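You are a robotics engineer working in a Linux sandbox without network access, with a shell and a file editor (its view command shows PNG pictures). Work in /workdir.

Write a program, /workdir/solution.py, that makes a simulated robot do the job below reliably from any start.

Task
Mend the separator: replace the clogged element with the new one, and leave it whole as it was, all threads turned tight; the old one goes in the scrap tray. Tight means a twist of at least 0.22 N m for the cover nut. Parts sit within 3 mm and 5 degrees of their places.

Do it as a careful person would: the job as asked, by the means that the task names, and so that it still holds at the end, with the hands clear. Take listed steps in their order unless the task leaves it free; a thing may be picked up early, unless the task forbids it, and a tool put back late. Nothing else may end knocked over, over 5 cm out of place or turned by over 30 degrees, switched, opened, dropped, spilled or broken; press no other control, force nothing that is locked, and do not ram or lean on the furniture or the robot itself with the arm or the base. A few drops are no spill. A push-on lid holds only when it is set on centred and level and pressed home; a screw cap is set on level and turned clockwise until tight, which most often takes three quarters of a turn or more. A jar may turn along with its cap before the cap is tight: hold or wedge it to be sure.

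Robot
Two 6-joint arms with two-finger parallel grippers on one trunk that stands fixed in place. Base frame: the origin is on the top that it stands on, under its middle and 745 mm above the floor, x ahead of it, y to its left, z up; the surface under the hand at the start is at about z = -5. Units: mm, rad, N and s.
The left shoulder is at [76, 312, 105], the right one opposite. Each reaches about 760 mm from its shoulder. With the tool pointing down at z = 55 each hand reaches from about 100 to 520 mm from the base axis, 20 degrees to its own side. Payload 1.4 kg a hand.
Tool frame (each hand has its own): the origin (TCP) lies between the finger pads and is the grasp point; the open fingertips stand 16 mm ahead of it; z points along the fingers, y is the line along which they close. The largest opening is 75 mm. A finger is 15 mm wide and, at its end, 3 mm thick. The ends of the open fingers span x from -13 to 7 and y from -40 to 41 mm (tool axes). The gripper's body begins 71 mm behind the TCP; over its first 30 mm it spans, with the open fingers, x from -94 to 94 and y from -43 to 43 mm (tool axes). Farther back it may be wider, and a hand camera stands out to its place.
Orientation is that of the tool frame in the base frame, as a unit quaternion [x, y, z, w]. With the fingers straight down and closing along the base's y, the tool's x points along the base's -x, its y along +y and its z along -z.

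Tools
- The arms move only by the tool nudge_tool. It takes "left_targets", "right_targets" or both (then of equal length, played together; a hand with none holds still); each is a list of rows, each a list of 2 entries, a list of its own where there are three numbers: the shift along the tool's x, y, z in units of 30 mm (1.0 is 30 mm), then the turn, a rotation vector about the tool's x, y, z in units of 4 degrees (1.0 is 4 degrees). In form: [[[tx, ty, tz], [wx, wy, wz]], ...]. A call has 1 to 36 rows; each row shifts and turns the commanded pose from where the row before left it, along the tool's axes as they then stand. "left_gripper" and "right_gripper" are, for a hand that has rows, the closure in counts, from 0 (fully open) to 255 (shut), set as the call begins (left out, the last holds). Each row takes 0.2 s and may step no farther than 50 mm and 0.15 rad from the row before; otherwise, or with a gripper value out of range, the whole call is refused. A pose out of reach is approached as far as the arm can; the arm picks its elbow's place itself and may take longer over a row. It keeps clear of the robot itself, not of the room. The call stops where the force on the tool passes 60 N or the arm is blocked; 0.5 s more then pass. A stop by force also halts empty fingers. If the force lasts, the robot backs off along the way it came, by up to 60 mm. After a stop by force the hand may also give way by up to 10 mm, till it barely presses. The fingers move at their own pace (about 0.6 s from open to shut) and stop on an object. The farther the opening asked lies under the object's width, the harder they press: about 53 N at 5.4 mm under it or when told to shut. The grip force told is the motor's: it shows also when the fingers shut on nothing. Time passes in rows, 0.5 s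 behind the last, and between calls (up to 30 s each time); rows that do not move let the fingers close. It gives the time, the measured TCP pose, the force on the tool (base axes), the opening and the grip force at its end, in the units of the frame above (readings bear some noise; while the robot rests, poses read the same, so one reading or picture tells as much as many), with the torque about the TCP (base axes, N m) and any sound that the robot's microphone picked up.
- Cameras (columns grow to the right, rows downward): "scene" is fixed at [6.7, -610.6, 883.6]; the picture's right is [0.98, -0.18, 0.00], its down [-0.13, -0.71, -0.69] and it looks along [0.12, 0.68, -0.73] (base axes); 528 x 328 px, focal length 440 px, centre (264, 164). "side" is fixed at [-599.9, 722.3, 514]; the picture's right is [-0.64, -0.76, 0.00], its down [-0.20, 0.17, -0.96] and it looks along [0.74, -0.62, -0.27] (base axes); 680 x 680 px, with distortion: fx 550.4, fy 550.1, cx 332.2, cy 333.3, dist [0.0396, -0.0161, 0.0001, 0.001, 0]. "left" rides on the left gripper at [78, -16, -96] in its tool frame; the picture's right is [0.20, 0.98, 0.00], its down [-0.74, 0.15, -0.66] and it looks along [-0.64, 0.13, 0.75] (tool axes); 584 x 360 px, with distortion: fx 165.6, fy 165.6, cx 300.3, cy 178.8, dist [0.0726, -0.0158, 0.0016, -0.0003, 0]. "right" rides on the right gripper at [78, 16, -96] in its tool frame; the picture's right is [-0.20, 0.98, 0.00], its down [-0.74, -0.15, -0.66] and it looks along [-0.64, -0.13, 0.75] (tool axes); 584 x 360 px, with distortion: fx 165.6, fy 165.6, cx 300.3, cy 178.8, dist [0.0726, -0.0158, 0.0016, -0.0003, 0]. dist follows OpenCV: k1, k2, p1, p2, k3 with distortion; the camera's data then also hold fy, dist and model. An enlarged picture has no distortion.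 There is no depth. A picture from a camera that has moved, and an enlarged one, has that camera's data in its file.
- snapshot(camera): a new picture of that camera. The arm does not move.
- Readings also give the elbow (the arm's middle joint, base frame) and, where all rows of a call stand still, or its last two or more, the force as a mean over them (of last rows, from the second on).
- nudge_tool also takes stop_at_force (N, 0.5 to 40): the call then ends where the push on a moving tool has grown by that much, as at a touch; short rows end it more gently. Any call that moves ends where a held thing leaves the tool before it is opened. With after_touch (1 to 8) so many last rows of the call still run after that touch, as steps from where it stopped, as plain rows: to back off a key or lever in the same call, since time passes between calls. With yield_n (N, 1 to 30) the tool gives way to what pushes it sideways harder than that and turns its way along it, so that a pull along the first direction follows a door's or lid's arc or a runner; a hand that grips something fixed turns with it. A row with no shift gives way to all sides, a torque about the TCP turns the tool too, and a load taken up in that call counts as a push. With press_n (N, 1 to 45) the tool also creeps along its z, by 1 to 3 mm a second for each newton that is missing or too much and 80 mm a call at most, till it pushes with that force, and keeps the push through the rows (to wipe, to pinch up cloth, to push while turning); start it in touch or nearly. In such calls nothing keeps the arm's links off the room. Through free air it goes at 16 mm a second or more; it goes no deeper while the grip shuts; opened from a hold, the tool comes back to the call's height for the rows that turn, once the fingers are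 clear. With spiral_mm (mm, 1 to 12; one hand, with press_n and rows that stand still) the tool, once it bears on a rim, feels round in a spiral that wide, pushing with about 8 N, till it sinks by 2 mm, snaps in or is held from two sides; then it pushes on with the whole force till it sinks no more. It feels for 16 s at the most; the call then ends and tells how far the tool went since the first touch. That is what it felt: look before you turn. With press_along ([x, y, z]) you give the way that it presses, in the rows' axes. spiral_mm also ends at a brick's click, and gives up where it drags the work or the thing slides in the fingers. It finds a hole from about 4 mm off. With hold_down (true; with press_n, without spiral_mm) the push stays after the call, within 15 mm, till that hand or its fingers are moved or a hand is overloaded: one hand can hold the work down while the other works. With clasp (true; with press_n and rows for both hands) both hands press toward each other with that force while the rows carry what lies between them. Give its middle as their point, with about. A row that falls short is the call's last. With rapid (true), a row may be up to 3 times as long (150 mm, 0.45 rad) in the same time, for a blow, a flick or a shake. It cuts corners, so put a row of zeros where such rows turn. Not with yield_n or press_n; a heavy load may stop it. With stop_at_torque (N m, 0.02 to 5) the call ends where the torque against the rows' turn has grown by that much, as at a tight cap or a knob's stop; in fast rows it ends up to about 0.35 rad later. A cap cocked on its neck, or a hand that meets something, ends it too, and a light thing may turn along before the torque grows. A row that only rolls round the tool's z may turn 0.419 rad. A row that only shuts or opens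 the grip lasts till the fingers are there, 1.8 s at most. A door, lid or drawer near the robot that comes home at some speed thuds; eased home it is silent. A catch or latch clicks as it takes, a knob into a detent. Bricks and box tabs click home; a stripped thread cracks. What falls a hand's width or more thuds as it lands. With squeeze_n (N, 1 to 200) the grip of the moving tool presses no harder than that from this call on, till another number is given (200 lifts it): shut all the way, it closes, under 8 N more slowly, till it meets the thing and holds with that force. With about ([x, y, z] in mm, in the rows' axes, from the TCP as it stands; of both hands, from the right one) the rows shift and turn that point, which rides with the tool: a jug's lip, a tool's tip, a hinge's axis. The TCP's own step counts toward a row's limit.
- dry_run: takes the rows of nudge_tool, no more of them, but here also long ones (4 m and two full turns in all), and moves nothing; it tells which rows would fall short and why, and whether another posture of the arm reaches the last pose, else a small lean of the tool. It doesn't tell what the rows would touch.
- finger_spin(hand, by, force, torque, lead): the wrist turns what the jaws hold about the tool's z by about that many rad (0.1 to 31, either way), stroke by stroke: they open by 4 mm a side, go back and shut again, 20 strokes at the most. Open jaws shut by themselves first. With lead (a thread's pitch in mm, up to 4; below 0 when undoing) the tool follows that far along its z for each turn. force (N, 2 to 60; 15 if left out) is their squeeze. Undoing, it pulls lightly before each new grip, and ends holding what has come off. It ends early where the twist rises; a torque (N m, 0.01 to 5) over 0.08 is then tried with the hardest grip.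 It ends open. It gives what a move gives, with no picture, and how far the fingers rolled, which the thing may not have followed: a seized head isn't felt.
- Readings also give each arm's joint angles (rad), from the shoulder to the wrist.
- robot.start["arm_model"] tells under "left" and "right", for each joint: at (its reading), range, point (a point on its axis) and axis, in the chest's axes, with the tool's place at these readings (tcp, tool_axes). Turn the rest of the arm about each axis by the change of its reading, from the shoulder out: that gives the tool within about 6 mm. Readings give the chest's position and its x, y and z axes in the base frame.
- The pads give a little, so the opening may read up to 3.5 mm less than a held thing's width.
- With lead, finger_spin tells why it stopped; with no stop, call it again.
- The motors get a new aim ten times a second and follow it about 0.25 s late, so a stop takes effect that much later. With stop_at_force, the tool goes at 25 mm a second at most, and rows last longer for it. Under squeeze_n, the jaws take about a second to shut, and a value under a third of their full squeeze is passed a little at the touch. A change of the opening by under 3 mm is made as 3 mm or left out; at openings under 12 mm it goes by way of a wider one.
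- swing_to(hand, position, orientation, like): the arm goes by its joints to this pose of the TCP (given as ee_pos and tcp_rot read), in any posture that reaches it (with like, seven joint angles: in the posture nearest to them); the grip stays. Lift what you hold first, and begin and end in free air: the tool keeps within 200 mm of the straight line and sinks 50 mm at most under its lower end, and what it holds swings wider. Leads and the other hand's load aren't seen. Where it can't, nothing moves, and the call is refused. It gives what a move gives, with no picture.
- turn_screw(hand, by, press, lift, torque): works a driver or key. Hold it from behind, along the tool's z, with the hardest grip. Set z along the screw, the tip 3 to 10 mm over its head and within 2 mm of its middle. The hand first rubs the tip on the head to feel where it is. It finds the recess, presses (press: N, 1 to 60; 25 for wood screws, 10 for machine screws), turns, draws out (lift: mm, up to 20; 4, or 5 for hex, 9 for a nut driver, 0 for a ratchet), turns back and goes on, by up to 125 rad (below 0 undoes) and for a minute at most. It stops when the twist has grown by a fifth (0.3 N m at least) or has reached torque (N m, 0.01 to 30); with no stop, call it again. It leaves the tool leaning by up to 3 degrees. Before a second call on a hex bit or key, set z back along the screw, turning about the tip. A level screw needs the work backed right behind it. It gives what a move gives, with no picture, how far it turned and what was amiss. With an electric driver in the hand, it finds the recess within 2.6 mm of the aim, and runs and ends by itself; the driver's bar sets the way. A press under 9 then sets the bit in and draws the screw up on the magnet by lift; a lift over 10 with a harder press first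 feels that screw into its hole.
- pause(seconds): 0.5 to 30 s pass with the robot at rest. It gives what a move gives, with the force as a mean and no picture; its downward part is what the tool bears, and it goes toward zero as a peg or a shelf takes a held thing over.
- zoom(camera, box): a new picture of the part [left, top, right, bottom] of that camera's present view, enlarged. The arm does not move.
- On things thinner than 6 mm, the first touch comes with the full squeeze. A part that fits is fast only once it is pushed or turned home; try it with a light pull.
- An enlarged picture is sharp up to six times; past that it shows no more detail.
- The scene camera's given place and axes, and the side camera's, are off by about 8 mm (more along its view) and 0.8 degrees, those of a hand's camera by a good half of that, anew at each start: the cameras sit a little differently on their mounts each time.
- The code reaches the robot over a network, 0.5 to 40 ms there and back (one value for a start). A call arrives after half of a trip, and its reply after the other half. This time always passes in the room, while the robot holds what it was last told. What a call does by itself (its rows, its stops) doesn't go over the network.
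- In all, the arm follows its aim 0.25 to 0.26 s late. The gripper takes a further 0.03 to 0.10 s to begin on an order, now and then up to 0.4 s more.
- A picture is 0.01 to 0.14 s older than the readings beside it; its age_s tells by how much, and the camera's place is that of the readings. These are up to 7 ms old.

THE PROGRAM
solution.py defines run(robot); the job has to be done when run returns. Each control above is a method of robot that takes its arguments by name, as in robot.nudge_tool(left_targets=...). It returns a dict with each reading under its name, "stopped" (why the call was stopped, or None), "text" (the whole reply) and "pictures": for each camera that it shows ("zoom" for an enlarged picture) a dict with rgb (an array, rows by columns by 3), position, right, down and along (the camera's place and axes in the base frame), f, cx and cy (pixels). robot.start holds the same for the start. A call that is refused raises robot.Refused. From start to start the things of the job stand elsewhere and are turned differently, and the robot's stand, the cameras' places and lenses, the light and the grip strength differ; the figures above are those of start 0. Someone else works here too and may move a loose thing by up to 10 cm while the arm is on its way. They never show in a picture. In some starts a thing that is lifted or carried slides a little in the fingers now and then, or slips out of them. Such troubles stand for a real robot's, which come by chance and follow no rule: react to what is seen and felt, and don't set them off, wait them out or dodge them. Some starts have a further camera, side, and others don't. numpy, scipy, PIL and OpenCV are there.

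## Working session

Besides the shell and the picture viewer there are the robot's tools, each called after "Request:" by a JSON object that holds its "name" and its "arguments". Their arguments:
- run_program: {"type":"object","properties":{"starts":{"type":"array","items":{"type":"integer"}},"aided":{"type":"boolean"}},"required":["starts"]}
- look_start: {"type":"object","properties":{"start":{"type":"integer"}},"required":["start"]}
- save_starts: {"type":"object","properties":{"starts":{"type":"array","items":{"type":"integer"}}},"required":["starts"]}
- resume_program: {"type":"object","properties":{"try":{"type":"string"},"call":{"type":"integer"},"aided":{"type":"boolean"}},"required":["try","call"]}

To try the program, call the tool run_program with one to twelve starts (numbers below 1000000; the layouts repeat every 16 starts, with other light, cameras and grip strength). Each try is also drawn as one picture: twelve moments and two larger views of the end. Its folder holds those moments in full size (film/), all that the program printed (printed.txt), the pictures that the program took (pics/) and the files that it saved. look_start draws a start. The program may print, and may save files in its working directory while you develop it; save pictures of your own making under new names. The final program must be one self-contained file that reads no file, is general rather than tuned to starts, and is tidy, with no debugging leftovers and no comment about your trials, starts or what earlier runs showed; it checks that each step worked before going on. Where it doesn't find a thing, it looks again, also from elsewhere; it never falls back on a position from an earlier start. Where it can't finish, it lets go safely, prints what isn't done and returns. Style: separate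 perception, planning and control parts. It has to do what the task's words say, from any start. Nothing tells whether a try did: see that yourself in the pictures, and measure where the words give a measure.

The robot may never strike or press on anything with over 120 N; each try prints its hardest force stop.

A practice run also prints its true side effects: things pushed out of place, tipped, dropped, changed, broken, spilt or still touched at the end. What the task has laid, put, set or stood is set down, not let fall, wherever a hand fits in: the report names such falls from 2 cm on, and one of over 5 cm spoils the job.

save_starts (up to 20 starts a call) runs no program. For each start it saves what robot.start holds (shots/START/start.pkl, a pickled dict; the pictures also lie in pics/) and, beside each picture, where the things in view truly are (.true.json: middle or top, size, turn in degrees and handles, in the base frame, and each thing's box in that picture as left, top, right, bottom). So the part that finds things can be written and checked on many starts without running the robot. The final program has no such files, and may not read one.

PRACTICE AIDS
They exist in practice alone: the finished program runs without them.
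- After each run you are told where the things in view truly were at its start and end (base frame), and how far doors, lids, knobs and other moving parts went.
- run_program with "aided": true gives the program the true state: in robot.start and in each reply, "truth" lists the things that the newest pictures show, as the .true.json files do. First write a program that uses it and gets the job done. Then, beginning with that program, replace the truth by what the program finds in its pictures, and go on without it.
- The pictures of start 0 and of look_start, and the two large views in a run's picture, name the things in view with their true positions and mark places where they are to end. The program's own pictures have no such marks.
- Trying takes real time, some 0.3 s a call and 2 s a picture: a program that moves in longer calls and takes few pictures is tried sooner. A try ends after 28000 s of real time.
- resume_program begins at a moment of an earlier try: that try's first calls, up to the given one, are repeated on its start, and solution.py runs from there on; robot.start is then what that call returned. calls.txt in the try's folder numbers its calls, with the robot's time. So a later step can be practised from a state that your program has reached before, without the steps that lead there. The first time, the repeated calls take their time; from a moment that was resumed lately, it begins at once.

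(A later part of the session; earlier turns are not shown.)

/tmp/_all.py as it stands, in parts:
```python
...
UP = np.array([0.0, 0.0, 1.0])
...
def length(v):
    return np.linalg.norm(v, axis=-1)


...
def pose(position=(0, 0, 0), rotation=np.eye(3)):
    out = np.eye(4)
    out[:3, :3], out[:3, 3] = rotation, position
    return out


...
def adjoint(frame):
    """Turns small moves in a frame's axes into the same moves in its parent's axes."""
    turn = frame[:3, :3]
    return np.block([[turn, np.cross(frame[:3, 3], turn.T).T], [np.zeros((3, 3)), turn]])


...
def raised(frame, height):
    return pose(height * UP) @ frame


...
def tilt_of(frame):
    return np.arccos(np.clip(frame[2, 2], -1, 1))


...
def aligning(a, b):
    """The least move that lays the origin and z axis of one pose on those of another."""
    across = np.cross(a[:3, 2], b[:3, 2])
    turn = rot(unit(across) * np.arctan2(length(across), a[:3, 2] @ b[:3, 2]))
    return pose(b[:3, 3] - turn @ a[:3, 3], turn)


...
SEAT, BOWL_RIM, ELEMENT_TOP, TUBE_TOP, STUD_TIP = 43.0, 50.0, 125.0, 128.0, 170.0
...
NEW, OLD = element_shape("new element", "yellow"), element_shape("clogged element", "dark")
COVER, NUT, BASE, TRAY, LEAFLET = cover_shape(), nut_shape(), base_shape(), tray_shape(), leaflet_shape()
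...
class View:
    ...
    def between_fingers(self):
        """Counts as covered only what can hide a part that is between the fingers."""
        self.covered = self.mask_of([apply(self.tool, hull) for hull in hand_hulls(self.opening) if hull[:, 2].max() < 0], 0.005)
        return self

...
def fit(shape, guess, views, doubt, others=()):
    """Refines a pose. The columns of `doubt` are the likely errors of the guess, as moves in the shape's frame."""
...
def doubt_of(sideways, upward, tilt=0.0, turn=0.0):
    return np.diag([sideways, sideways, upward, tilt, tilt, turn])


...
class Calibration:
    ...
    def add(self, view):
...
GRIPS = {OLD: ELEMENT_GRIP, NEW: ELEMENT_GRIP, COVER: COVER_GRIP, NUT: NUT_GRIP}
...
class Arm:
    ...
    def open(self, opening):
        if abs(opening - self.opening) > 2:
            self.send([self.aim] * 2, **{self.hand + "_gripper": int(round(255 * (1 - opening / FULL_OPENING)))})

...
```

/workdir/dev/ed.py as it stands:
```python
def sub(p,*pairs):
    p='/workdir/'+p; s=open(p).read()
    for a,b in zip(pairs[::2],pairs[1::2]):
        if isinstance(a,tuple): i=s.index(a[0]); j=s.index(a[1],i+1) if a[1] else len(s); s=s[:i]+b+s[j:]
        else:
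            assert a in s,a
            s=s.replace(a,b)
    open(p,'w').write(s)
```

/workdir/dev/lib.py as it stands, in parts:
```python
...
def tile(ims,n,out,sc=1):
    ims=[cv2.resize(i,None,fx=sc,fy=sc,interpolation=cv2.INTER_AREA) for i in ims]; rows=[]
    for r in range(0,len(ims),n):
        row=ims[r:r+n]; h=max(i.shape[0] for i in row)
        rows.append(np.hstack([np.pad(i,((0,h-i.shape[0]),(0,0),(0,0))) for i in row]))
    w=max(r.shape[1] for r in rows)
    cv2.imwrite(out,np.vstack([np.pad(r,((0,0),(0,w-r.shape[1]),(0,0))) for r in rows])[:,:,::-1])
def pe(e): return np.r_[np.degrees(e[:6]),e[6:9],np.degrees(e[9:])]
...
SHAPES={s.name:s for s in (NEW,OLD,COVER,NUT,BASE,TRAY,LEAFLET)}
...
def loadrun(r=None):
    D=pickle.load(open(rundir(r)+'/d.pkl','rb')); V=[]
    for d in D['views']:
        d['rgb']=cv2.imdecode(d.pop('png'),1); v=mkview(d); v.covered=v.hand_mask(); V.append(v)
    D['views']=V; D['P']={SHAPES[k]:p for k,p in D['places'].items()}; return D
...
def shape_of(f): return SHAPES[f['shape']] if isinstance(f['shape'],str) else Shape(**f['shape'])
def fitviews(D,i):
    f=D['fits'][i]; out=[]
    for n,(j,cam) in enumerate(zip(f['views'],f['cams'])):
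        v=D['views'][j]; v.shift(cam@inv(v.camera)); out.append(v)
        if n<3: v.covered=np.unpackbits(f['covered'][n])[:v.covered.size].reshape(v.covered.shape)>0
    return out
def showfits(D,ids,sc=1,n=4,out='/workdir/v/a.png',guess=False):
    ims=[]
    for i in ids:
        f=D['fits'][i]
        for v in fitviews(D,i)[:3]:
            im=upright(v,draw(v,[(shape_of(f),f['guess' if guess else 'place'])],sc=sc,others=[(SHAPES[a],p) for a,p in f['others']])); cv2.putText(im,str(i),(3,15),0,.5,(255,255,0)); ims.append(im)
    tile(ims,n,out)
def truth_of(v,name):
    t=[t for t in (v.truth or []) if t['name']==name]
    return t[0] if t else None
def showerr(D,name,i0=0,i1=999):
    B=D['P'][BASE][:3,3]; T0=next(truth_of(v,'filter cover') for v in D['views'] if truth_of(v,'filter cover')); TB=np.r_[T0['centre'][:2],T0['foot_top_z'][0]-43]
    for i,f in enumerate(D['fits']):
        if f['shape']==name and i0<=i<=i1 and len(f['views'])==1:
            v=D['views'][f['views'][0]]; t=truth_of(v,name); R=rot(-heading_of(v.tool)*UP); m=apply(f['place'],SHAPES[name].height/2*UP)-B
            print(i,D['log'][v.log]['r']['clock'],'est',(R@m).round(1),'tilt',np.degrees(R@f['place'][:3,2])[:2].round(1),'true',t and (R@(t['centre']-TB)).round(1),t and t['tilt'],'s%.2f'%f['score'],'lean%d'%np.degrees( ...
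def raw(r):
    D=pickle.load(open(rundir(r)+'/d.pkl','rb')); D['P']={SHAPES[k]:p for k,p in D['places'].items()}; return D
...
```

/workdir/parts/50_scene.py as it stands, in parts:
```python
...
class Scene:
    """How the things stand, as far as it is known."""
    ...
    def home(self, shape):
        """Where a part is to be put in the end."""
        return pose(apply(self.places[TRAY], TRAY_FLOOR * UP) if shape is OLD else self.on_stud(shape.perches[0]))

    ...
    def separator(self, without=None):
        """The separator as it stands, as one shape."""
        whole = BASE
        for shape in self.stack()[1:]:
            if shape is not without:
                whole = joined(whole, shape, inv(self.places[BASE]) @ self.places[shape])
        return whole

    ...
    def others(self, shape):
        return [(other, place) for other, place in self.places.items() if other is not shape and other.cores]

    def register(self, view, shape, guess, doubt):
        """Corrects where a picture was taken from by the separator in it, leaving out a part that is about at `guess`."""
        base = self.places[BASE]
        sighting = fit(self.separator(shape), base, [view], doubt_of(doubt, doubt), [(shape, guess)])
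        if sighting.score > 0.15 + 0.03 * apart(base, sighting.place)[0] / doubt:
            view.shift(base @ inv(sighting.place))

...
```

```bash
cd /workdir && cat > dev/_t.py <<'E'
exec(open('/workdir/dev/lib.py').read())
for r in sorted(glob.glob('/workdir/runs/02[2-9]*')):
    r=r.split('/')[-1]
    try: D=raw(r)
    except Exception as e: print(r,e); continue
    B=D['P'][BASE][:3,3]
    print(r,*[(D['P'][s][:3,3]-B).round(1) for s in (NEW,COVER,NUT)], pe(D['errors']['right']).round(1))
E
python dev/_t.py; grep -n "new ele" runs/023_start210/note.txt | tail -12
```

```text
022_start101 [ 0.2  0.1 42.9] [ 0.4  1.4 42. ] [  0.    0.4 155.5] [ 0.   0.5 -0.8  0.8 -1.7  3.2  6.5  3.6  0.6  0.1 -0.  -0.1 -0.2 -0.9]
022_start103 [-0.2 -0.3 43.2] [ 0.9  1.9 42.9] [ -0.2  -0.1 156. ] [ 0.   0.5 -0.5 -0.6  0.7 -5.3  0.6 -5.3 -1.6 -0.4 -0.1 -0.3  0.1 -0.8]
022_start104 [-0.4 -0.2 42.4] [-1.6 -1.2 42.9] [  0.    1.  154.4] [ 0.  -0.3 -0.7  1.   0.7 -2.  -4.   4.5 -0.4 -0.3  0.1  0.2  0.  -0.7]
022_start105 [ 0.4  0.8 42.6] [ 0.8  0.9 42. ] [ -1.1   0.6 154.1] [ 0.   0.   0.  -0.9  1.2  3.4  5.3  4.5  2.1 -0.   0.1  0.   0.1 -1. ]
022_start106 [ 0.2  1.1 43. ] [ 0.6  1.7 45.9] [ -0.2  -0.4 155.4] [ 0.   0.1 -0.4  2.4 -0.6 -1.2  1.3  2.3  1.7  0.2  0.1  0.  -0.3 -1.1]
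022_start108 [-0.2 -0.2 43.5] [ 0.6  0.9 43.4] [  0.1  -0.  156.2] [ 0.   0.4 -1.   2.5  0.7  1.7  0.2 -3.1  1.2 -0.2 -0.3 -0.3 -0.1 -1. ]
022_start109 [ 0.3  0.7 43.2] [ 0.2  0.3 43.3] [ -0.3  -0.8 156.2] [ 0.   0.5 -0.6  1.4 -2.1  0.3  0.5  6.4 -3.1  0.3  0.5  0.4 -0.3 -1.3]
022_start110 [ 0.1  0.9 43.2] [-0.5  0.3 42.8] [  0.1   0.3 155.4] [ 0.   0.6 -0.4  2.  -0.7  4.2 -2.5  1.  -1.8  0.3 -0.3 -0.1 -0.2 -1.4]
022_start111 [-0.2 -0.1 42.8] [ 1.4  1.9 46.4] [  0.3   0.6 155.1] [ 0.   0.3 -0.9  0.6 -2.2 -2.6  5.9  1.1 -7.8 -0.3  0.1 -0.2 -0.2 -1.3]
022_start112 [ 5.2 -1.1 43.8] [ 0.3  0.8 44. ] [ -0.3  -0.2 156.2] [ 0.  -0.1 -0.5  3.4  1.4 -1.  -3.8 -2.3 -3.4  0.  -0.4 -0.2 -0.5 -0.5]
022_start115 [ 0.1  1.  43. ] [-0.3  0.8 42.5] [ -0.1   0.6 154.8] [-0.   0.1 -0.1 -2.8  1.4  1.9 -3.2  2.9 -5.6  0.2  0.   0.2  0.1 -0.7]
023_start208 [ 5.7 -0.2 43.9] [ 0.9  1.8 43.6] [ -0.3  -0.1 156. ] [ 0.  -0.2 -0.4  3.5  1.3 -0.8 -0.8  2.  -3.4  0.   0.2  0.2 -0.5 -0.6]
023_start209 [-0.1  0.  43.8] [ 0.3 -0.2 43.5] [ -0.5   0.3 155.6] [ 0.   0.3 -0.5  2.1 -1.7  2.8 -0.9  2.2 -5.5 -0.1 -0.1 -0.  -0.2 -1.2]
023_start210 [ 0.6  0.6 42.1] [ 3.1  0.3 41. ] [ -0.7  -0.3 154.7] [ 0.  -0.3 -0.3  1.  -0.8  1.6 -0.6  1.4  0.8  0.6  0.1  0.2 -0.3 -0.7]
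023_start211 [ 0.   0.5 43.2] [ 0.7  0.8 43. ] [ -0.2   0.5 155.4] [-0.   0.1 -0.2 -2.8  1.3  1.6  3.2 -0.2 -5.2  0.6  0.1 -0.   0.3 -0.7]
023_start212 [ 0.4  1.2 43. ] [ 0.1 -0.1 42.9] [  0.1  -0.1 155.3] [ 0.   0.3 -0.6  3.1 -0.8 -0.9  1.5  3.7 -7.5 -0.4 -0.3 -0.3 -0.3 -0.9]
023_start217 [ 0.1  1.1 42.8] [ 0.3  0.8 42.3] [ -0.1  -0.2 155.3] [ 0.   0.1 -0.2 -0.7  1.2  3.4 -2.   2.7 -3.5 -0.3  0.   0.1 -0.1 -1. ]
023_start219 [ 0.5  0.4 42.3] [ 1.2  0.7 41.5] [ -0.6  -0.7 155.2] [ 0.  -0.  -0.3  0.7  1.4  2.  -4.4  3.7 -4.6 -0.2  0.   0.2  0.  -0.9]
023_start220 [-0.1  0.1 43.2] [ 0.9  0.6 42.8] [ -0.2  -0.4 155.6] [ 0.   0.3 -1.   2.6  0.7  1.7  2.8 -2.4 11.5  0.  -0.1 -0.1  0.  -1.1]
023_start221 [-0.4 -0.2 42.8] [ 0.6  1.  42.8] [  0.2  -0.5 155.8] [ 0.   0.5 -0.6  1.3 -2.1  0.1 -0.2  6.7 -4.   0.1  0.4  0.3 -0.3 -1.4]
023_start222 [-0.3 -0.2 42.9] [ 0.2  1.1 43.1] [  0.    0.9 155.3] [ 0.   0.5 -0.3  2.  -0.7  3.8 -2.9  1.2 -4.6 -0.5 -0.3 -0.1 -0.2 -1.6]
26:19 new ele rrr [ -49.  -202.9    0. ] [0. 0.] d [ 0.5 -0.4  0. ] s0.48 74.9 154.0
67:STEP bring home new element
69:51 new ele r [ -49.3 -204.4    0. ] [0. 0.] d [-0.3 -1.5  0. ] s0.64 74.9 506.2
70:52 new ele r [ -48.8 -204.1    0.3] [0. 0.] d [0.5 0.3 0.3] s0.60 74.9 508.1
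71:53 new ele r [ -48.7 -204.4   63.6] [-0.  1.] d [ 1.2 -0.8  0.3] s0.63 57.6 518.0
73:55 new ele r [  0.1   0.3 190.9] [-0.  -0.2] d [-0.8 -1.1  0.2] s0.66 57.6 523.9
75:57 new ele r [ -0.9   0.6 177. ] [-0.3  0.1] d [ 0.1  0.5 -0.2] s0.65 57.6 528.2
77:59 new ele r [ -0.6   0.  161.1] [ 0.1 -0. ] d [ 0.1  0.6 -0.1] s0.65 57.6 533.3
79:61 new ele r [ -0.6  -0.7 135. ] [0.1 0.1] d [ 0.3 -0.3 -0.1] s0.60 57.6 536.9
81:63 new ele r [  0.    0.2 118.8] [-0.3 -0.2] d [-0.1  0.3  0.3] s0.65 57.6 541.9
82:TRUE new element [ 236. -196.  154.] [ 236. -195.   78.] tilt 0 561.7
84:65 new ele r [ 0.6  0.6 42.1] [-0.  0.] d [-1.4 -1.   1.2] s0.58 74.9 561.7
```

```bash
cd /workdir && grep -n -B3 "STEP bring home filter" runs/023_start208/note.txt runs/022_start112/note.txt | cut -c1-170;  grep -n -B3 "STEP bring home cover nut" runs/022_start106/note.txt runs/022_start111/note.txt runs/023_start210/note.txt| cut -c1-170
```

```text
runs/023_start208/note.txt-82-TRUE new element [127. 110. 155.] [127. 112.  79.] tilt 0 542.4
runs/023_start208/note.txt-83-64 separat r [-4.3  0.3 -0.9] [ 0. -0.] d [-4.3  0.3 -0.9] s0.34 74.6 542.4
runs/023_start208/note.txt-84-65 new ele r [ 5.7 -0.2 43.9] [-0.  0.] d [ 1.6 -1.8  2.4] s0.59 74.6 542.4
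runs/023_start208/note.txt:85:STEP bring home filter cover
--
runs/022_start112/note.txt-93-TRUE new element [127. 110. 153.] [127. 112.  79.] tilt 0 563.7
runs/022_start112/note.txt-94-75 separat r [-4.8  0.6 -0.7] [ 0. -0.] d [-4.8  0.6 -0.7] s0.31 74.9 563.7
runs/022_start112/note.txt-95-76 new ele r [ 5.2 -1.1 43.8] [0. 0.] d [-1.3 -2.4 -1.5] s0.60 74.9 563.7
runs/022_start112/note.txt:96:STEP bring home filter cover
runs/022_start106/note.txt-165-140 scrap t r [  64.8 -233.8   -1.6] [-0.1  0.2] d [ 0.2 -0.5  0.6] s0.83 75.0 738.9
runs/022_start106/note.txt-166-141 scrap t r [  63.  -235.6   -4. ] [0.6 0. ] d [-1.6 -2.3 -1.8] s0.85 75.0 738.9
runs/022_start106/note.txt-167-142 scrap t r [  66.3 -232.5    0.1] [0.4 0.1] d [1.6 0.8 2.3] s0.83 75.0 738.9
runs/022_start106/note.txt:168:STEP bring home cover nut
--
runs/022_start111/note.txt-225-194 scrap t r [  36.8 -237.1   -2.4] [0.6 0.3] d [ 0.4  1.8 -2.8] s0.85 74.7 906.3
runs/022_start111/note.txt-226-195 scrap t r [  37.1 -240.6   -0.8] [-0.6 -0.1] d [ 0.8 -1.6 -1.1] s0.83 74.7 906.3
runs/022_start111/note.txt-227-196 scrap t r [  36.8 -240.7   -2.7] [-0.3  0.3] d [ 0.4 -1.7 -3.1] s0.86 74.7 906.3
runs/022_start111/note.txt:228:STEP bring home cover nut
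--
runs/023_start210/note.txt-102-TRUE filter cover [ 237. -196.  120.] [ 239. -194.   98.] tilt 5 624.1
runs/023_start210/note.txt-103-81 separat r [ 0.4 -0.4 -0.5] [ 0. -0.] d [ 0.4 -0.4 -0.5] s0.45 60.2 624.1
runs/023_start210/note.txt-104-82 filter  r [-0.1 -0.  44.8] [0. 0.] d [-6.8 -2.4 -1.4] s0.38 60.2 624.1
runs/023_start210/note.txt:105:STEP bring home cover nut
--
runs/023_start210/note.txt-263-TRUE filter cover [ 235. -196.  118.] [ 236. -195.   93.] tilt 0 1199.9
runs/023_start210/note.txt-264-221 separat r [-0.1  0.1 -0.6] [ 0. -0.] d [-0.1  0.1 -0.6] s0.45 59.8 1199.9
runs/023_start210/note.txt-265-222 filter  r [ 3.1  0.3 41. ] [-0. -0.] d [-1.2 -1.4  2. ] s0.43 59.8 1199.9
runs/023_start210/note.txt:266:STEP bring home cover nut
```

```bash
cd /workdir && cat > dev/_t.py <<'E'
exec(open('/workdir/dev/lib.py').read())
D=loadrun('023_start208'); showfits(D,[64,65],sc=1.5,n=2,out='/workdir/v/a.png'); showerr(D,'new element',50,70)
D=loadrun('023_start210'); showfits(D,[221,222],sc=1.5,n=2,out='/workdir/v/b.png')
tile([cv2.imread('/workdir/v/%s.png'%c)[:,:,::-1] for c in 'ab'],1,'/workdir/v/a.png')
E
python dev/_t.py; sed -n 66,86p runs/023_start208/note.txt
```

```text
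51 473.4 est [-241.1   25.3   42.7] tilt [0. 0.] true [-242.7   25.    41. ] 0 s0.66 lean42
52 475.2 est [-239.8   25.2   42.7] tilt [0. 0.] true [-242.6   25.6   41. ] 0 s0.55 lean42
53 487.1 est [-240.4   26.1  107. ] tilt [-1.5  0.2] true [-242.6   26.1  105. ] 0 s0.47 lean41
55 494.2 est [  2.4   4.1 229.1] tilt [ 2.2 -0.7] true [  0.7   3.9 229. ] 2 s0.51 lean39
57 499.6 est [ -0.    1.  217.9] tilt [ 0.4 -0.1] true [ -1.8   1.3 218. ] 1 s0.57 lean42
59 504.7 est [ -0.8  -0.1 203.6] tilt [0.  0.2] true [ -2.    0.3 203. ] 1 s0.50 lean42
61 511.1 est [  0.5  -1.  176.2] tilt [ 0.1 -0.4] true [ -1.1  -0.8 176. ] 1 s0.53 lean42
63 517.0 est [ -2.1  -4.7 159.6] tilt [-0.4  0.4] true [ -1.    0.2 160. ] 1 s0.51 lean42
65 542.4 est [-1.1 -5.6 84.9] tilt [ 0. -0.] true [ 1.  -0.2 84. ] 0 s0.59 lean42
50 scrap t r [  59.9 -235.7   -0.9] [0. 0.] d [ 1.2 -1.  -0.9] s0.81 75.0 469.4
STEP bring home new element
STATE c261 call 261 469.4
51 new ele r [ -98.8 -221.4    1.7] [0. 0.] d [2.2 1.6 1.7] s0.66 75.0 473.4
52 new ele r [ -97.8 -220.4    1.7] [0. 0.] d [ 1.   0.9 -0. ] s0.55 75.0 475.2
53 new ele r [ -98. -220.   66.] [-0.6 -1.3] d [0.5 0.8 0.3] s0.47 57.6 487.1
54 separat r [ 1.1 -0.1  1.4] [ 0. -0.] d [ 1.1 -0.1  1.4] s0.55 57.6 494.2
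55 new ele r [ -4.6   0.  188.1] [0.3 2.3] d [-1.2 -1.  -1.5] s0.51 57.6 494.2
56 separat r [ 2.6 -0.5  1.1] [ 0. -0.] d [ 2.6 -0.5  1.1] s0.49 57.6 499.6
57 new ele r [ -1.   -0.5 176.9] [0.  0.4] d [-1.3  0.3  0.2] s0.57 57.6 499.6
58 separat r [ 2.3 -0.3  0.3] [ 0. -0.] d [ 2.3 -0.3  0.3] s0.50 57.6 504.7
59 new ele r [  0.4  -0.8 162.6] [-0.2 -0. ] d [ 0.3 -0.5  1.1] s0.50 57.6 504.7
60 separat r [ 1.6 -0.2  0.1] [ 0. -0.] d [ 1.6 -0.2  0.1] s0.48 57.6 511.1
61 new ele r [  0.7   0.6 135.2] [0.4 0.2] d [ 0.3  0.5 -0.5] s0.53 57.6 511.1
62 separat r [-2.8  1.1  0.6] [ 0. -0.] d [-2.8  1.1  0.6] s0.34 57.6 517.0
63 new ele r [  5.2  -1.  118.6] [-0.3 -0.5] d [ 4.6 -1.5  0.1] s0.51 57.6 517.0
TRUE new element [127. 110. 155.] [127. 112.  79.] tilt 0 542.4
64 separat r [-4.3  0.3 -0.9] [ 0. -0.] d [-4.3  0.3 -0.9] s0.34 74.6 542.4
65 new ele r [ 5.7 -0.2 43.9] [-0.  0.] d [ 1.6 -1.8  2.4] s0.59 74.6 542.4
STEP bring home filter cover
STATE c329 call 329 542.4
```

View /workdir/v/a.png

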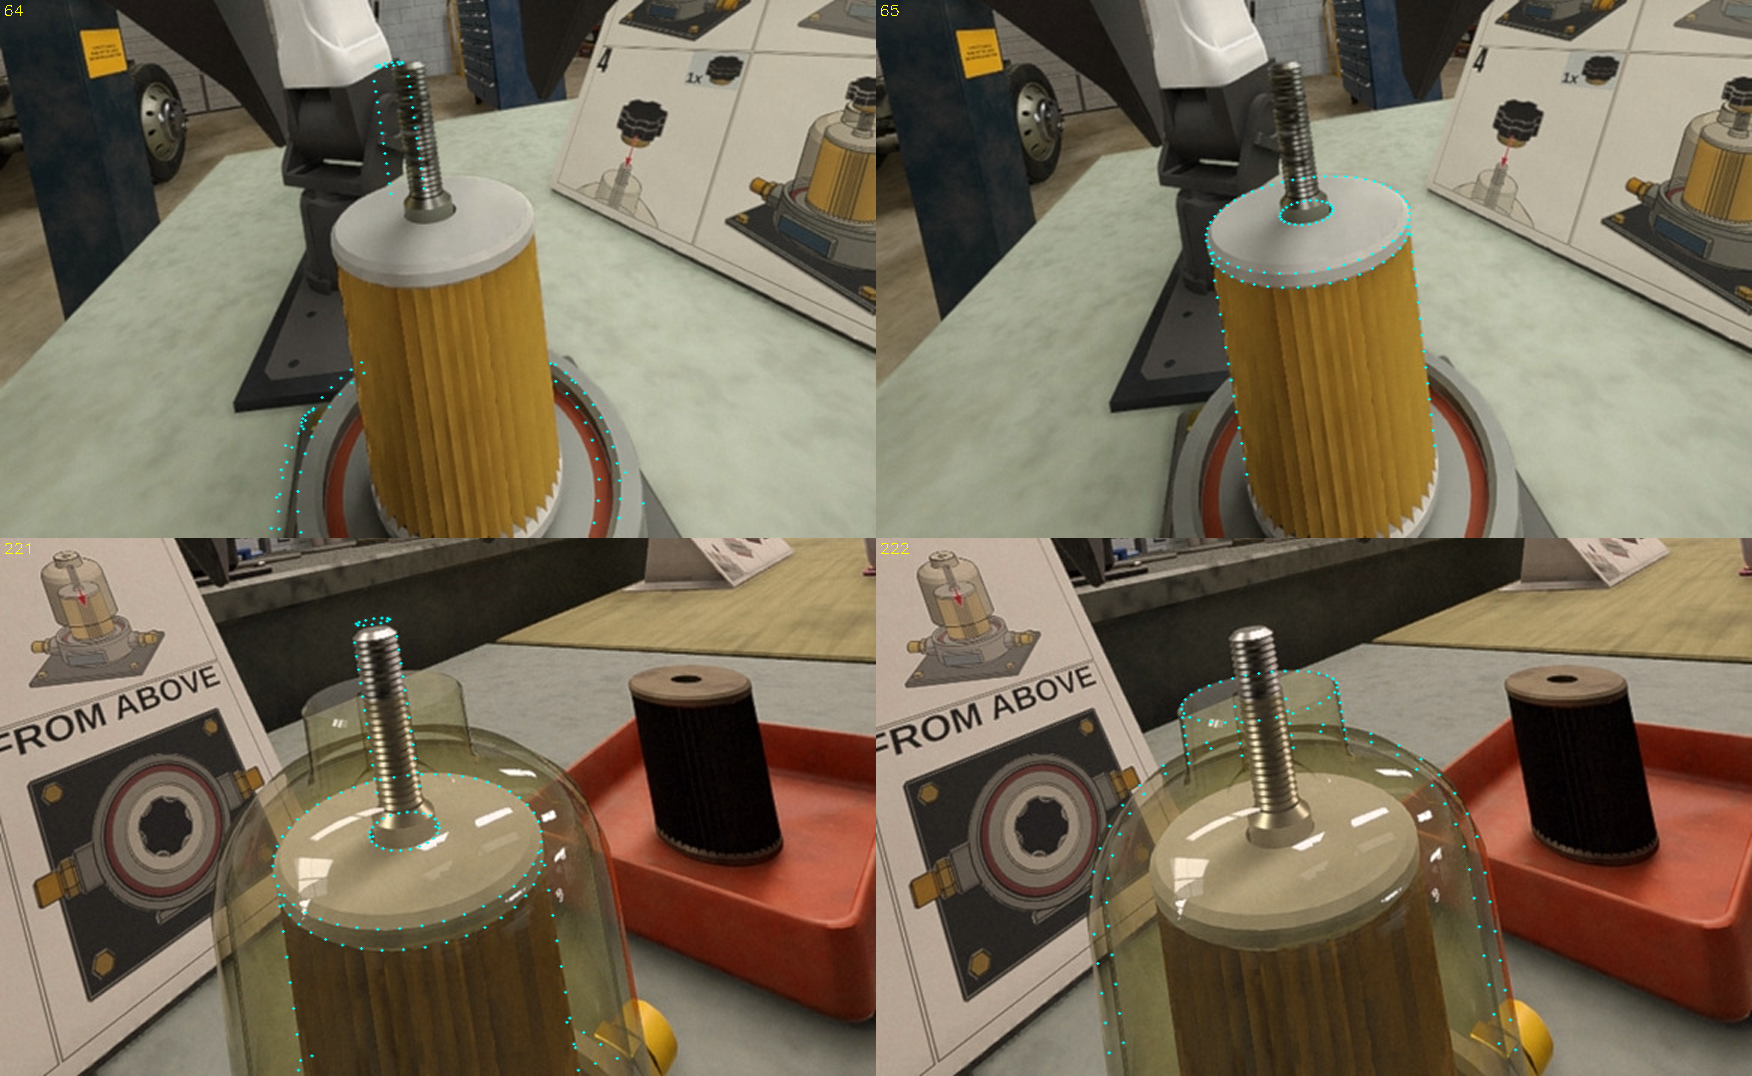

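```bash
cd /workdir && cat > dev/t43.py <<'E'
from lib import *
# replay registrations without the colour term
S=[]
for r in sorted(glob.glob('/workdir/runs/023*')):
    r=r.split('/')[-1]; D=loadrun(r); B=D['P'][BASE]; out=[]
    for i,f in enumerate(D['fits']):
        if len(f['views'])==1 and f['doubt'][3,3]==0 and np.allclose(f['guess'],B) and abs(f['doubt'][0,0]-1.2)<1e-6:
            v=fitviews(D,i); s=fit(replace(shape_of(f),colour=""),B,v,f['doubt'],[(SHAPES[a],p) for a,p in f['others']])
            d=length((s.place-f['place'])[:3,3]); S.append(np.r_[length((f['place']-B)[:3,3]),length((s.place-B)[:3,3]),f['score'],s.score])
            if d>.8: print(r,i,(f['place']-B)[:3,3].round(1),'%.2f'%f['score'],'->',(s.place-B)[:3,3].round(1),'%.2f'%s.score)
            v[0].edge_maps={}
print(np.percentile(S,[0,5,50,95,99,100],axis=0).T)
E
cd dev && time python t43.py
```

```text
023_start208 62 [-2.8  1.1  0.6] 0.34 -> [ 2.2 -0.2  0.1] 0.42
023_start208 64 [-4.3  0.3 -0.9] 0.34 -> [ 1.1 -0.8  0.3] 0.39
023_start208 96 [ 2.2  0.3 -1.4] 0.40 -> [ 1.2 -0.3 -0.6] 0.41
023_start208 100 [ 2.6 -0.2 -1.7] 0.40 -> [ 2.  -0.6 -1.1] 0.40
023_start208 102 [1.  0.5 1.6] 0.21 -> [ 1.7  0.4 -1.8] 0.41
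023_start208 104 [ 1.2  0.2 -1.3] 0.41 -> [ 0.6 -0.4 -0.9] 0.40
023_start209 56 [-1.1 -1.8 -3. ] 0.31 -> [-0.1  0.2 -0.4] 0.32
023_start210 32 [0.5 0.  4.7] 0.17 -> [ 0.4 -0.1  0.1] 0.38
023_start210 96 [-0.9  0.8  1.8] 0.37 -> [-0.4  0.3  1.2] 0.38
023_start211 26 [ 0.7  1.2 -1.1] 0.28 -> [ 1.  -0.  -1.9] 0.38
023_start211 28 [-0.6  0.3  1.5] 0.26 -> [-0.6  0.2 -1.8] 0.39
023_start217 98 [1.4 0.2 1.3] 0.27 -> [ 0.9  0.3 -0.4] 0.40
023_start221 54 [1.8 2.3 2.8] 0.24 -> [ 0.6 -0.3 -0. ] 0.30
023_start221 56 [-0.7 -2.  -2.8] 0.29 -> [ 0.4  0.3 -0. ] 0.31
023_start221 92 [ 4.1  1.  -1.8] 0.19 -> [-1.1 -0.2  0.1] 0.32
023_start221 94 [ 1.9 -0.2 -0.1] 0.26 -> [-1.5 -0.5  0.4] 0.34
023_start221 96 [ 4.  -0.7 -2.3] 0.24 -> [-1.6 -0.1  0.2] 0.36
023_start221 98 [ 0.7  0.3 -0.6] 0.34 -> [ 0.8 -1.2  0.7] 0.34
023_start222 50 [1.7 1.7 2.6] 0.30 -> [-0.2 -0.7 -0.1] 0.37
023_start222 60 [-0.9 -3.4 -3.2] 0.31 -> [ 0.8 -1.1 -0.5] 0.35
023_start222 64 [-0.1 -3.2 -2.8] 0.34 -> [ 1.5 -0.9 -0.3] 0.38
023_start222 66 [ 0.8 -3.1 -3.5] 0.30 -> [ 2.1 -1.3 -0.5] 0.38
023_start222 68 [-0.7 -3.1 -4.1] 0.39 -> [ 0.4 -1.4 -1.1] 0.52
023_start222 154 [ 1.2  0.5 -0.2] 0.27 -> [-0.2 -0.5 -1.7] 0.40
023_start222 156 [ 0.5 -0.5 -2. ] 0.38 -> [-0.2 -0.6 -1.6] 0.42
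023_start222 158 [ 1.5 -0.2 -2.4] 0.34 -> [ 0.2 -0.7 -1.5] 0.40
023_start222 160 [ 1.5 -0.2  1. ] 0.27 -> [ 0.9 -1.  -1.2] 0.40
[[0.   0.   1.27 2.9  4.68 5.21]
 [0.   0.   1.26 2.25 2.88 4.08]
 [0.   0.   0.41 0.62 0.66 0.68]
 [0.   0.   0.41 0.62 0.66 0.68]]
real	1m47.810s
user	1m46.445s
sys	0m1.590s
```

```bash
cd /workdir && cat > dev/t44.py <<'E'
from lib import *
# replay other fits without the colour term
for r in sys.argv[1:]:
    D=loadrun(r); B=D['P'][BASE]; out=[]
    for i,f in enumerate(D['fits']):
        if len(f['views'])==1 and not (f['doubt'][3,3]==0 and np.allclose(f['guess'],B)) and shape_of(f).colour:
            v=fitviews(D,i); s=fit(replace(shape_of(f),colour=""),f['guess'],v,f['doubt'],[(SHAPES[a],p) for a,p in f['others']])
            d=length((s.place-f['place'])[:3,3]); G=f['guess']
            if d>1.2: print(r[-3:],i,shape_of(f).name[:7],(G-B)[:3,3].round(0),(f['place']-G)[:3,3].round(1),'%.2f'%f['score'],'->',(s.place-G)[:3,3].round(1),'%.2f'%s.score)
            v[0].edge_maps={}
E
cd dev && (python t44.py 023_start{208,209,210,211,212} > /tmp/o1 & python t44.py 023_start{217,219,220,221,222} > /tmp/o2; wait; cat /tmp/o1 /tmp/o2)
```

```text
208 4 separat [-2.  1.  3.] [ 0.4 -1.2  0. ] 0.58 -> [ 4.2 -2.3  1.8] 0.59
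208 8 separat [-2.  1.  3.] [-1.6 -3.1 -2.2] 0.61 -> [-1.3 -1.5 -3. ] 0.60
208 53 new ele [ -98. -221.   66.] [0.5 0.8 0.3] 0.47 -> [-0.  -0.3  0.6] 0.49
208 111 scrap t [  57. -236.   -2.] [-3.7  1.7 -1.6] 0.81 -> [ 0.3 -0.2  0.8] 0.84
208 118 clogged [  60. -231.    5.] [-2.8  0.9  0.6] 0.68 -> [ 0.7 -0.2 -0.5] 0.72
208 121 clogged [  65. -261.   28.] [-2.7  1.2 -1.1] 0.07 -> [ 2.2  1.5 -0.2] 0.09
209 48 scrap t [  33. -240.    0.] [-0.9 -1.  -0.7] 0.82 -> [ 0.9 -0.2 -1.7] 0.82
209 103 scrap t [  32. -238.   -1.] [-0.2 -0.1 -0.3] 0.82 -> [ 1.   2.2 -2.4] 0.82
209 104 scrap t [  32. -238.   -1.] [ 3.  -0.6  1.3] 0.84 -> [-2.1  0.9 -2.1] 0.85
209 105 scrap t [  32. -238.   -1.] [ 0.1  0.9 -0.7] 0.83 -> [ 0.1 -1.6 -1.5] 0.88
210 50 scrap t [ 186. -152.    0.] [ 2.6  0.1 -2.9] 0.77 -> [ 1.2 -0.7 -2.3] 0.80
210 129 clogged [ 197. -146.   27.] [-0.2  0.6 -0.4] 0.34 -> [-0.1  3.1 -0.5] 0.35
210 184 clogged [ 138. -137.   26.] [-2.9 -0.3  0.6] 0.11 -> [-0.7  1.   0.5] 0.15
210 186 clogged [ 138. -137.   26.] [ 0.6  2.4 -1. ] 0.20 -> [ 0.3  0.2 -0.3] 0.19
210 259 clogged [ 168. -168.   32.] [-1.4  1.4 -0.8] 0.22 -> [-2.1 -0.1 -1.6] 0.26
211 111 scrap t [  13. -242.   -0.] [ 0.4  1.7 -3.3] 0.84 -> [-0.5 -1.4 -1.2] 0.85
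211 112 scrap t [  13. -242.   -0.] [-0.6 -0.2 -1.2] 0.83 -> [-1.3 -1.9 -3.8] 0.83
212 105 scrap t [  11. -243.   -1.] [ 1.4  0.1 -0.1] 0.77 -> [-1.  -2.5 -2.9] 0.84
217 48 scrap t [  66. -233.    0.] [ 2.1 -0.8 -1.4] 0.80 -> [ 3.1  0.1 -2.5] 0.81
217 109 scrap t [  66. -232.   -1.] [-1.5 -2.7 -1.9] 0.84 -> [ 0.5 -1.9 -0.8] 0.84
217 116 clogged [  27. -202.   25.] [0.1 0.8 0.4] 0.19 -> [ 1.2  2.  -0.4] 0.19
219 10 separat [-2. -0. -3.] [-1.9 -0.5 -0.2] 0.65 -> [-0.8 -0.6 -0.8] 0.65
219 92 clogged [ 228. -168.   28.] [-0.1 -0.3 -0.4] 0.11 -> [2.1 0.9 1.6] 0.15
219 99 cover n [-61. 175.   1.] [-0.7 -0.  -0. ] 0.58 -> [-0.2 -0.4 -1.1] 0.59
219 104 cover n [-60. 188.   2.] [ 1.2 -1.2 -0.1] 0.21 -> [-0.1 -0.1 -0.4] 0.21
219 109 cover n [-48. 163.  18.] [-1.7 -0.2 -0.4] 0.12 -> [-0.7 -1.3 -0.8] 0.14
219 158 scrap t [ 177. -168.   -3.] [ 0.8  3.2 -0.3] 0.84 -> [ 2.2  1.4 -0.3] 0.85
219 166 clogged [ 124. -177.   24.] [-1.9  5.8 -0.7] 0.10 -> [-2.4  4.3 -2.8] 0.14
220 59 new ele [ -0.   0. 121.] [ 0.1 -0.5  0.5] 0.51 -> [0.9 0.6 0.1] 0.51
220 88 clogged [  63. -237.   23.] [ 0.1 -0.3 -0.2] 0.17 -> [ 1.2  0.  -2.8] 0.18
220 89 clogged [  63. -237.   23.] [-1.7  0.2  0.8] 0.14 -> [-3.7  3.5 -0.6] 0.18
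220 107 scrap t [  -3. -243.   -2.] [-1.4 -0.6 -1.4] 0.83 -> [-2.9 -0.3 -0.6] 0.84
220 108 scrap t [  -3. -243.   -2.] [-1.7  0.4 -1.6] 0.80 -> [ 1.   1.6 -1.3] 0.81
220 150 scrap t [  -4. -242.    1.] [-3.1 -1.5 -3.7] 0.82 -> [-1.5 -0.5 -1.7] 0.82
220 159 clogged [ -16. -215.   20.] [-2.5 -1.6  0.4] 0.14 -> [-1.7 -2.2 -0.8] 0.15
221 51 new ele [-138.  -72.   63.] [ 0.2  0.  -1.8] 0.50 -> [-0.3 -0.5  0.9] 0.51
221 108 clogged [  73. -232.    4.] [-0.7  1.7 -0.8] 0.75 -> [-0.2  0.7 -0.2] 0.75
221 111 clogged [  54. -236.   20.] [ 3.9 -0.4 -1.7] 0.29 -> [3.9 0.1 1.1] 0.29
221 112 clogged [  54. -236.   20.] [-2.1 -2.7  1.9] 0.12 -> [-2.3 -2.   0.1] 0.14
221 113 clogged [  54. -236.   20.] [ 3.  -1.3 -1.1] 0.32 -> [ 1.7  2.4 -0.3] 0.36
222 4 separat [-3. -1. -1.] [ 1.1 -0.8 -1.5] 0.56 -> [ 3.6 -1.7 -0.4] 0.57
222 37 cover n [  0.  -0. 171.] [-2.1 -1.3  0.3] 0.39 -> [-2.8  0.4 -0.2] 0.39
222 90 cover n [ 221. -346.    2.] [-22.8  -6.1  -4.2] -0.03 -> [ 2.6 -0.8  1.2] 0.00
222 121 cover n [ 145. -296.    9.] [-2.8 -0.9 -2.2] 0.17 -> [-0.1 -0.  -0.1] 0.15
222 138 scrap t [  38. -239.   -1.] [ 1.7 -1.4 -1.1] 0.84 -> [ 2.6 -3.4 -2.6] 0.84
222 177 clogged [  64. -254.   32.] [-0.1  0.3  0.4] 0.19 -> [ 0.4  1.8 -0.4] 0.19
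222 178 clogged [  64. -254.   32.] [-0.2 -1.5  0.8] 0.23 -> [-0.2 -1.1  2.7] 0.23
```

```bash
cd /workdir && cat > dev/_e.py <<'E'
from ed import sub
sub('parts/50_scene.py','''        whole = BASE
''','''        whole = replace(BASE, colour="")
''')
E
(cd dev; python _e.py); cat > dev/t45.py <<'E'
from lib import *
# replay the look at a part just left on the stud
for r in sys.argv[1:]:
    D=loadrun(r); B=D['P'][BASE]; L=D['log']
    T0=next((truth_of(v,'filter cover') for v in D['views'] if truth_of(v,'filter cover'))); TB=np.r_[T0['centre'][:2],T0['foot_top_z'][0]-43]
    seen=set(); out=[]
    for i,f in enumerate(D['fits']):
        v=D['views'][f['views'][0]]; who=L[v.log]['who']
        if 'let_go' in who and 'mount' in who and f['shape'] in ('filter cover','new element','cover nut') and v.index not in seen:
            seen.add(v.index); sh=SHAPES[f['shape']]; sc=Scene(); sc.places={BASE:B}
            if sh is not NEW: sc.places[NEW]=raised(B,SEAT)
            if sh is NUT: sc.places[COVER]=raised(B,SEAT)
            v.between_fingers(); g=aligning(f['guess'],sc.home(sh))@f['guess']; sc.register(v,sh,g,1.2)
            d=adjoint(pose(GRIPS[sh].height*UP))@doubt_of(.7,3,.025,.2)
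            s=fit(sh,g,[v],d,sc.others(sh)); t=truth_of(v,sh.name)
            out.append('%s %s t%.1f s%.2f true %d t%d'%(sh.name[:3],(s.place-B)[:3,3].round(1),np.degrees(tilt_of(s.place)),s.score,t['centre'][2]-TB[2]-sh.height/2,t['tilt']))
    print(r[-3:],' | '.join(out),flush=True)
E
cd dev && (python t45.py $(ls ../runs | grep ^022) > /tmp/o1 & python t45.py $(ls ../runs | grep ^023) > /tmp/o2; wait; cat /tmp/o1 /tmp/o2)
```

```text
101 new [ 0.2  0.2 42.9] t0.1 s0.59 true 43 t0 | fil [ 0.9  2.5 42.3] t1.2 s0.47 true 43 t0 | cov [ -0.2   0.1 164.8] t0.9 s0.64 true 164 t0
103 new [-0.  -0.  43.2] t0.2 s0.60 true 43 t0 | fil [ 1.   2.1 42.6] t0.5 s0.51 true 43 t0 | cov [  0.1   0.3 165.1] t0.5 s0.63 true 164 t0
104 new [-0.1  0.4 42.3] t0.3 s0.63 true 43 t0 | fil [ 0.9  1.7 42.8] t0.8 s0.47 true 43 t0 | cov [  0.3  -0.4 165.2] t0.3 s0.57 true 164 t0
105 new [ 0.4  1.  42.5] t0.2 s0.52 true 43 t0 | fil [ 1.3  2.3 42.4] t1.5 s0.49 true 43 t0 | cov [ -0.4  -0.4 164.6] t0.7 s0.62 true 164 t0
106 new [ 0.1  0.5 43. ] t0.3 s0.55 true 43 t0 | fil [ 0.6  1.7 46.7] t1.6 s0.43 true 47 t2 | cov [ -0.2  -0.8 164.6] t0.9 s0.64 true 164 t0
108 new [-0.1 -0.  43.6] t0.2 s0.53 true 43 t0 | fil [ 0.1 -0.1 43.2] t0.8 s0.57 true 43 t0 | cov [ -0.3  -0.2 165.1] t0.8 s0.68 true 164 t0
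109 new [ 0.4  0.8 43.4] t0.3 s0.60 true 43 t0 | fil [ 1.   1.6 42.9] t1.2 s0.39 true 43 t0 | cov [ -0.4  -0.6 164.9] t0.6 s0.65 true 164 t0
110 new [ 0.3  1.2 43.4] t0.4 s0.58 true 43 t0 | fil [-0.5  0.6 42.5] t0.5 s0.47 true 43 t0 | cov [  0.2  -0.4 164.5] t0.6 s0.62 true 164 t0
111 new [-0.2 -0.1 42.8] t0.0 s0.61 true 43 t0 | fil [ 2.4  3.  46.8] t2.3 s0.42 true 47 t2 | cov [  0.    0.3 165. ] t0.7 s0.60 true 164 t0
112 new [ 0.   1.  43.7] t0.4 s0.63 true 43 t0 | fil [ 0.1 -0.4 43.3] t0.7 s0.53 true 43 t0 | cov [ -0.2  -0.5 164.7] t0.7 s0.64 true 164 t0
115 new [ 0.2  0.9 43.2] t0.2 s0.53 true 43 t0 | fil [ 0.1  1.2 42.5] t0.5 s0.45 true 43 t0 | cov [ -0.   -0.9 165. ] t0.7 s0.63 true 164 t0
208 new [ 0.3  1.1 42.9] t0.3 s0.60 true 43 t0 | fil [ 0.6 -1.3 43.1] t0.9 s0.51 true 43 t0 | cov [ -0.5   0.4 163.9] t0.8 s0.65 true 164 t0
209 new [ 0.1  0.3 43.8] t0.3 s0.58 true 43 t0 | fil [ 0.8  0.6 42.6] t0.7 s0.46 true 43 t0 | cov [ -0.4  -0.4 164.7] t0.7 s0.65 true 164 t0
210 new [ 1.1  0.6 42.2] t0.4 s0.59 true 43 t0 | fil [ 5.2  2.3 48.1] t3.2 s0.42 true 48 t5 | cov [ -0.2  -0.1 164.2] t0.7 s0.61 true 164 t0 | fil [ 2.9 -1.2 42.3] t1.7 s0.47 true 43 t0 | cov [ -0.2  -0.2 164.3] t0.8 s0.64 true 164 t0
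211 new [ 0.1  0.5 43.4] t0.1 s0.57 true 43 t0 | fil [ 1.   1.1 42.7] t0.6 s0.46 true 43 t0 | cov [ -0.1  -0.3 164.9] t0.6 s0.62 true 164 t0
212 new [ 0.3  0.9 43.2] t0.1 s0.62 true 43 t0 | fil [-0.3 -0.9 43. ] t0.8 s0.44 true 43 t0 | cov [ -0.2  -0.5 164.7] t0.8 s0.62 true 164 t0
217 new [ 0.1  0.9 42.9] t0.1 s0.64 true 43 t0 | fil [ 1.   1.9 42.5] t1.1 s0.46 true 43 t0 | cov [ -0.3  -0.6 165. ] t0.4 s0.60 true 164 t0
219 new [ 1.4  0.6 42.5] t0.6 s0.64 true 43 t0 | fil [ 0.8 -0.3 42.6] t0.6 s0.41 true 43 t0 | cov [ -0.5  -0.5 164.3] t0.7 s0.58 true 164 t0
220 new [ 0.2  0.7 43.5] t0.5 s0.60 true 43 t0 | fil [ 1.7  1.8 42.6] t1.3 s0.53 true 43 t0 | cov [ -0.6  -0.4 165. ] t0.8 s0.66 true 164 t0
221 new [ 0.1  0.3 43. ] t0.6 s0.57 true 43 t0 | fil [ 1.4  2.3 43. ] t1.3 s0.48 true 43 t0 | cov [  0.1   0.1 165.1] t0.6 s0.66 true 164 t0
222 new [ 0.3  0.3 43.1] t0.7 s0.58 true 43 t0 | fil [ 0.1  0.4 43.2] t0.6 s0.51 true 43 t0 | cov [  0.1   0.5 164.9] t0.4 s0.63 true 164 t0
```

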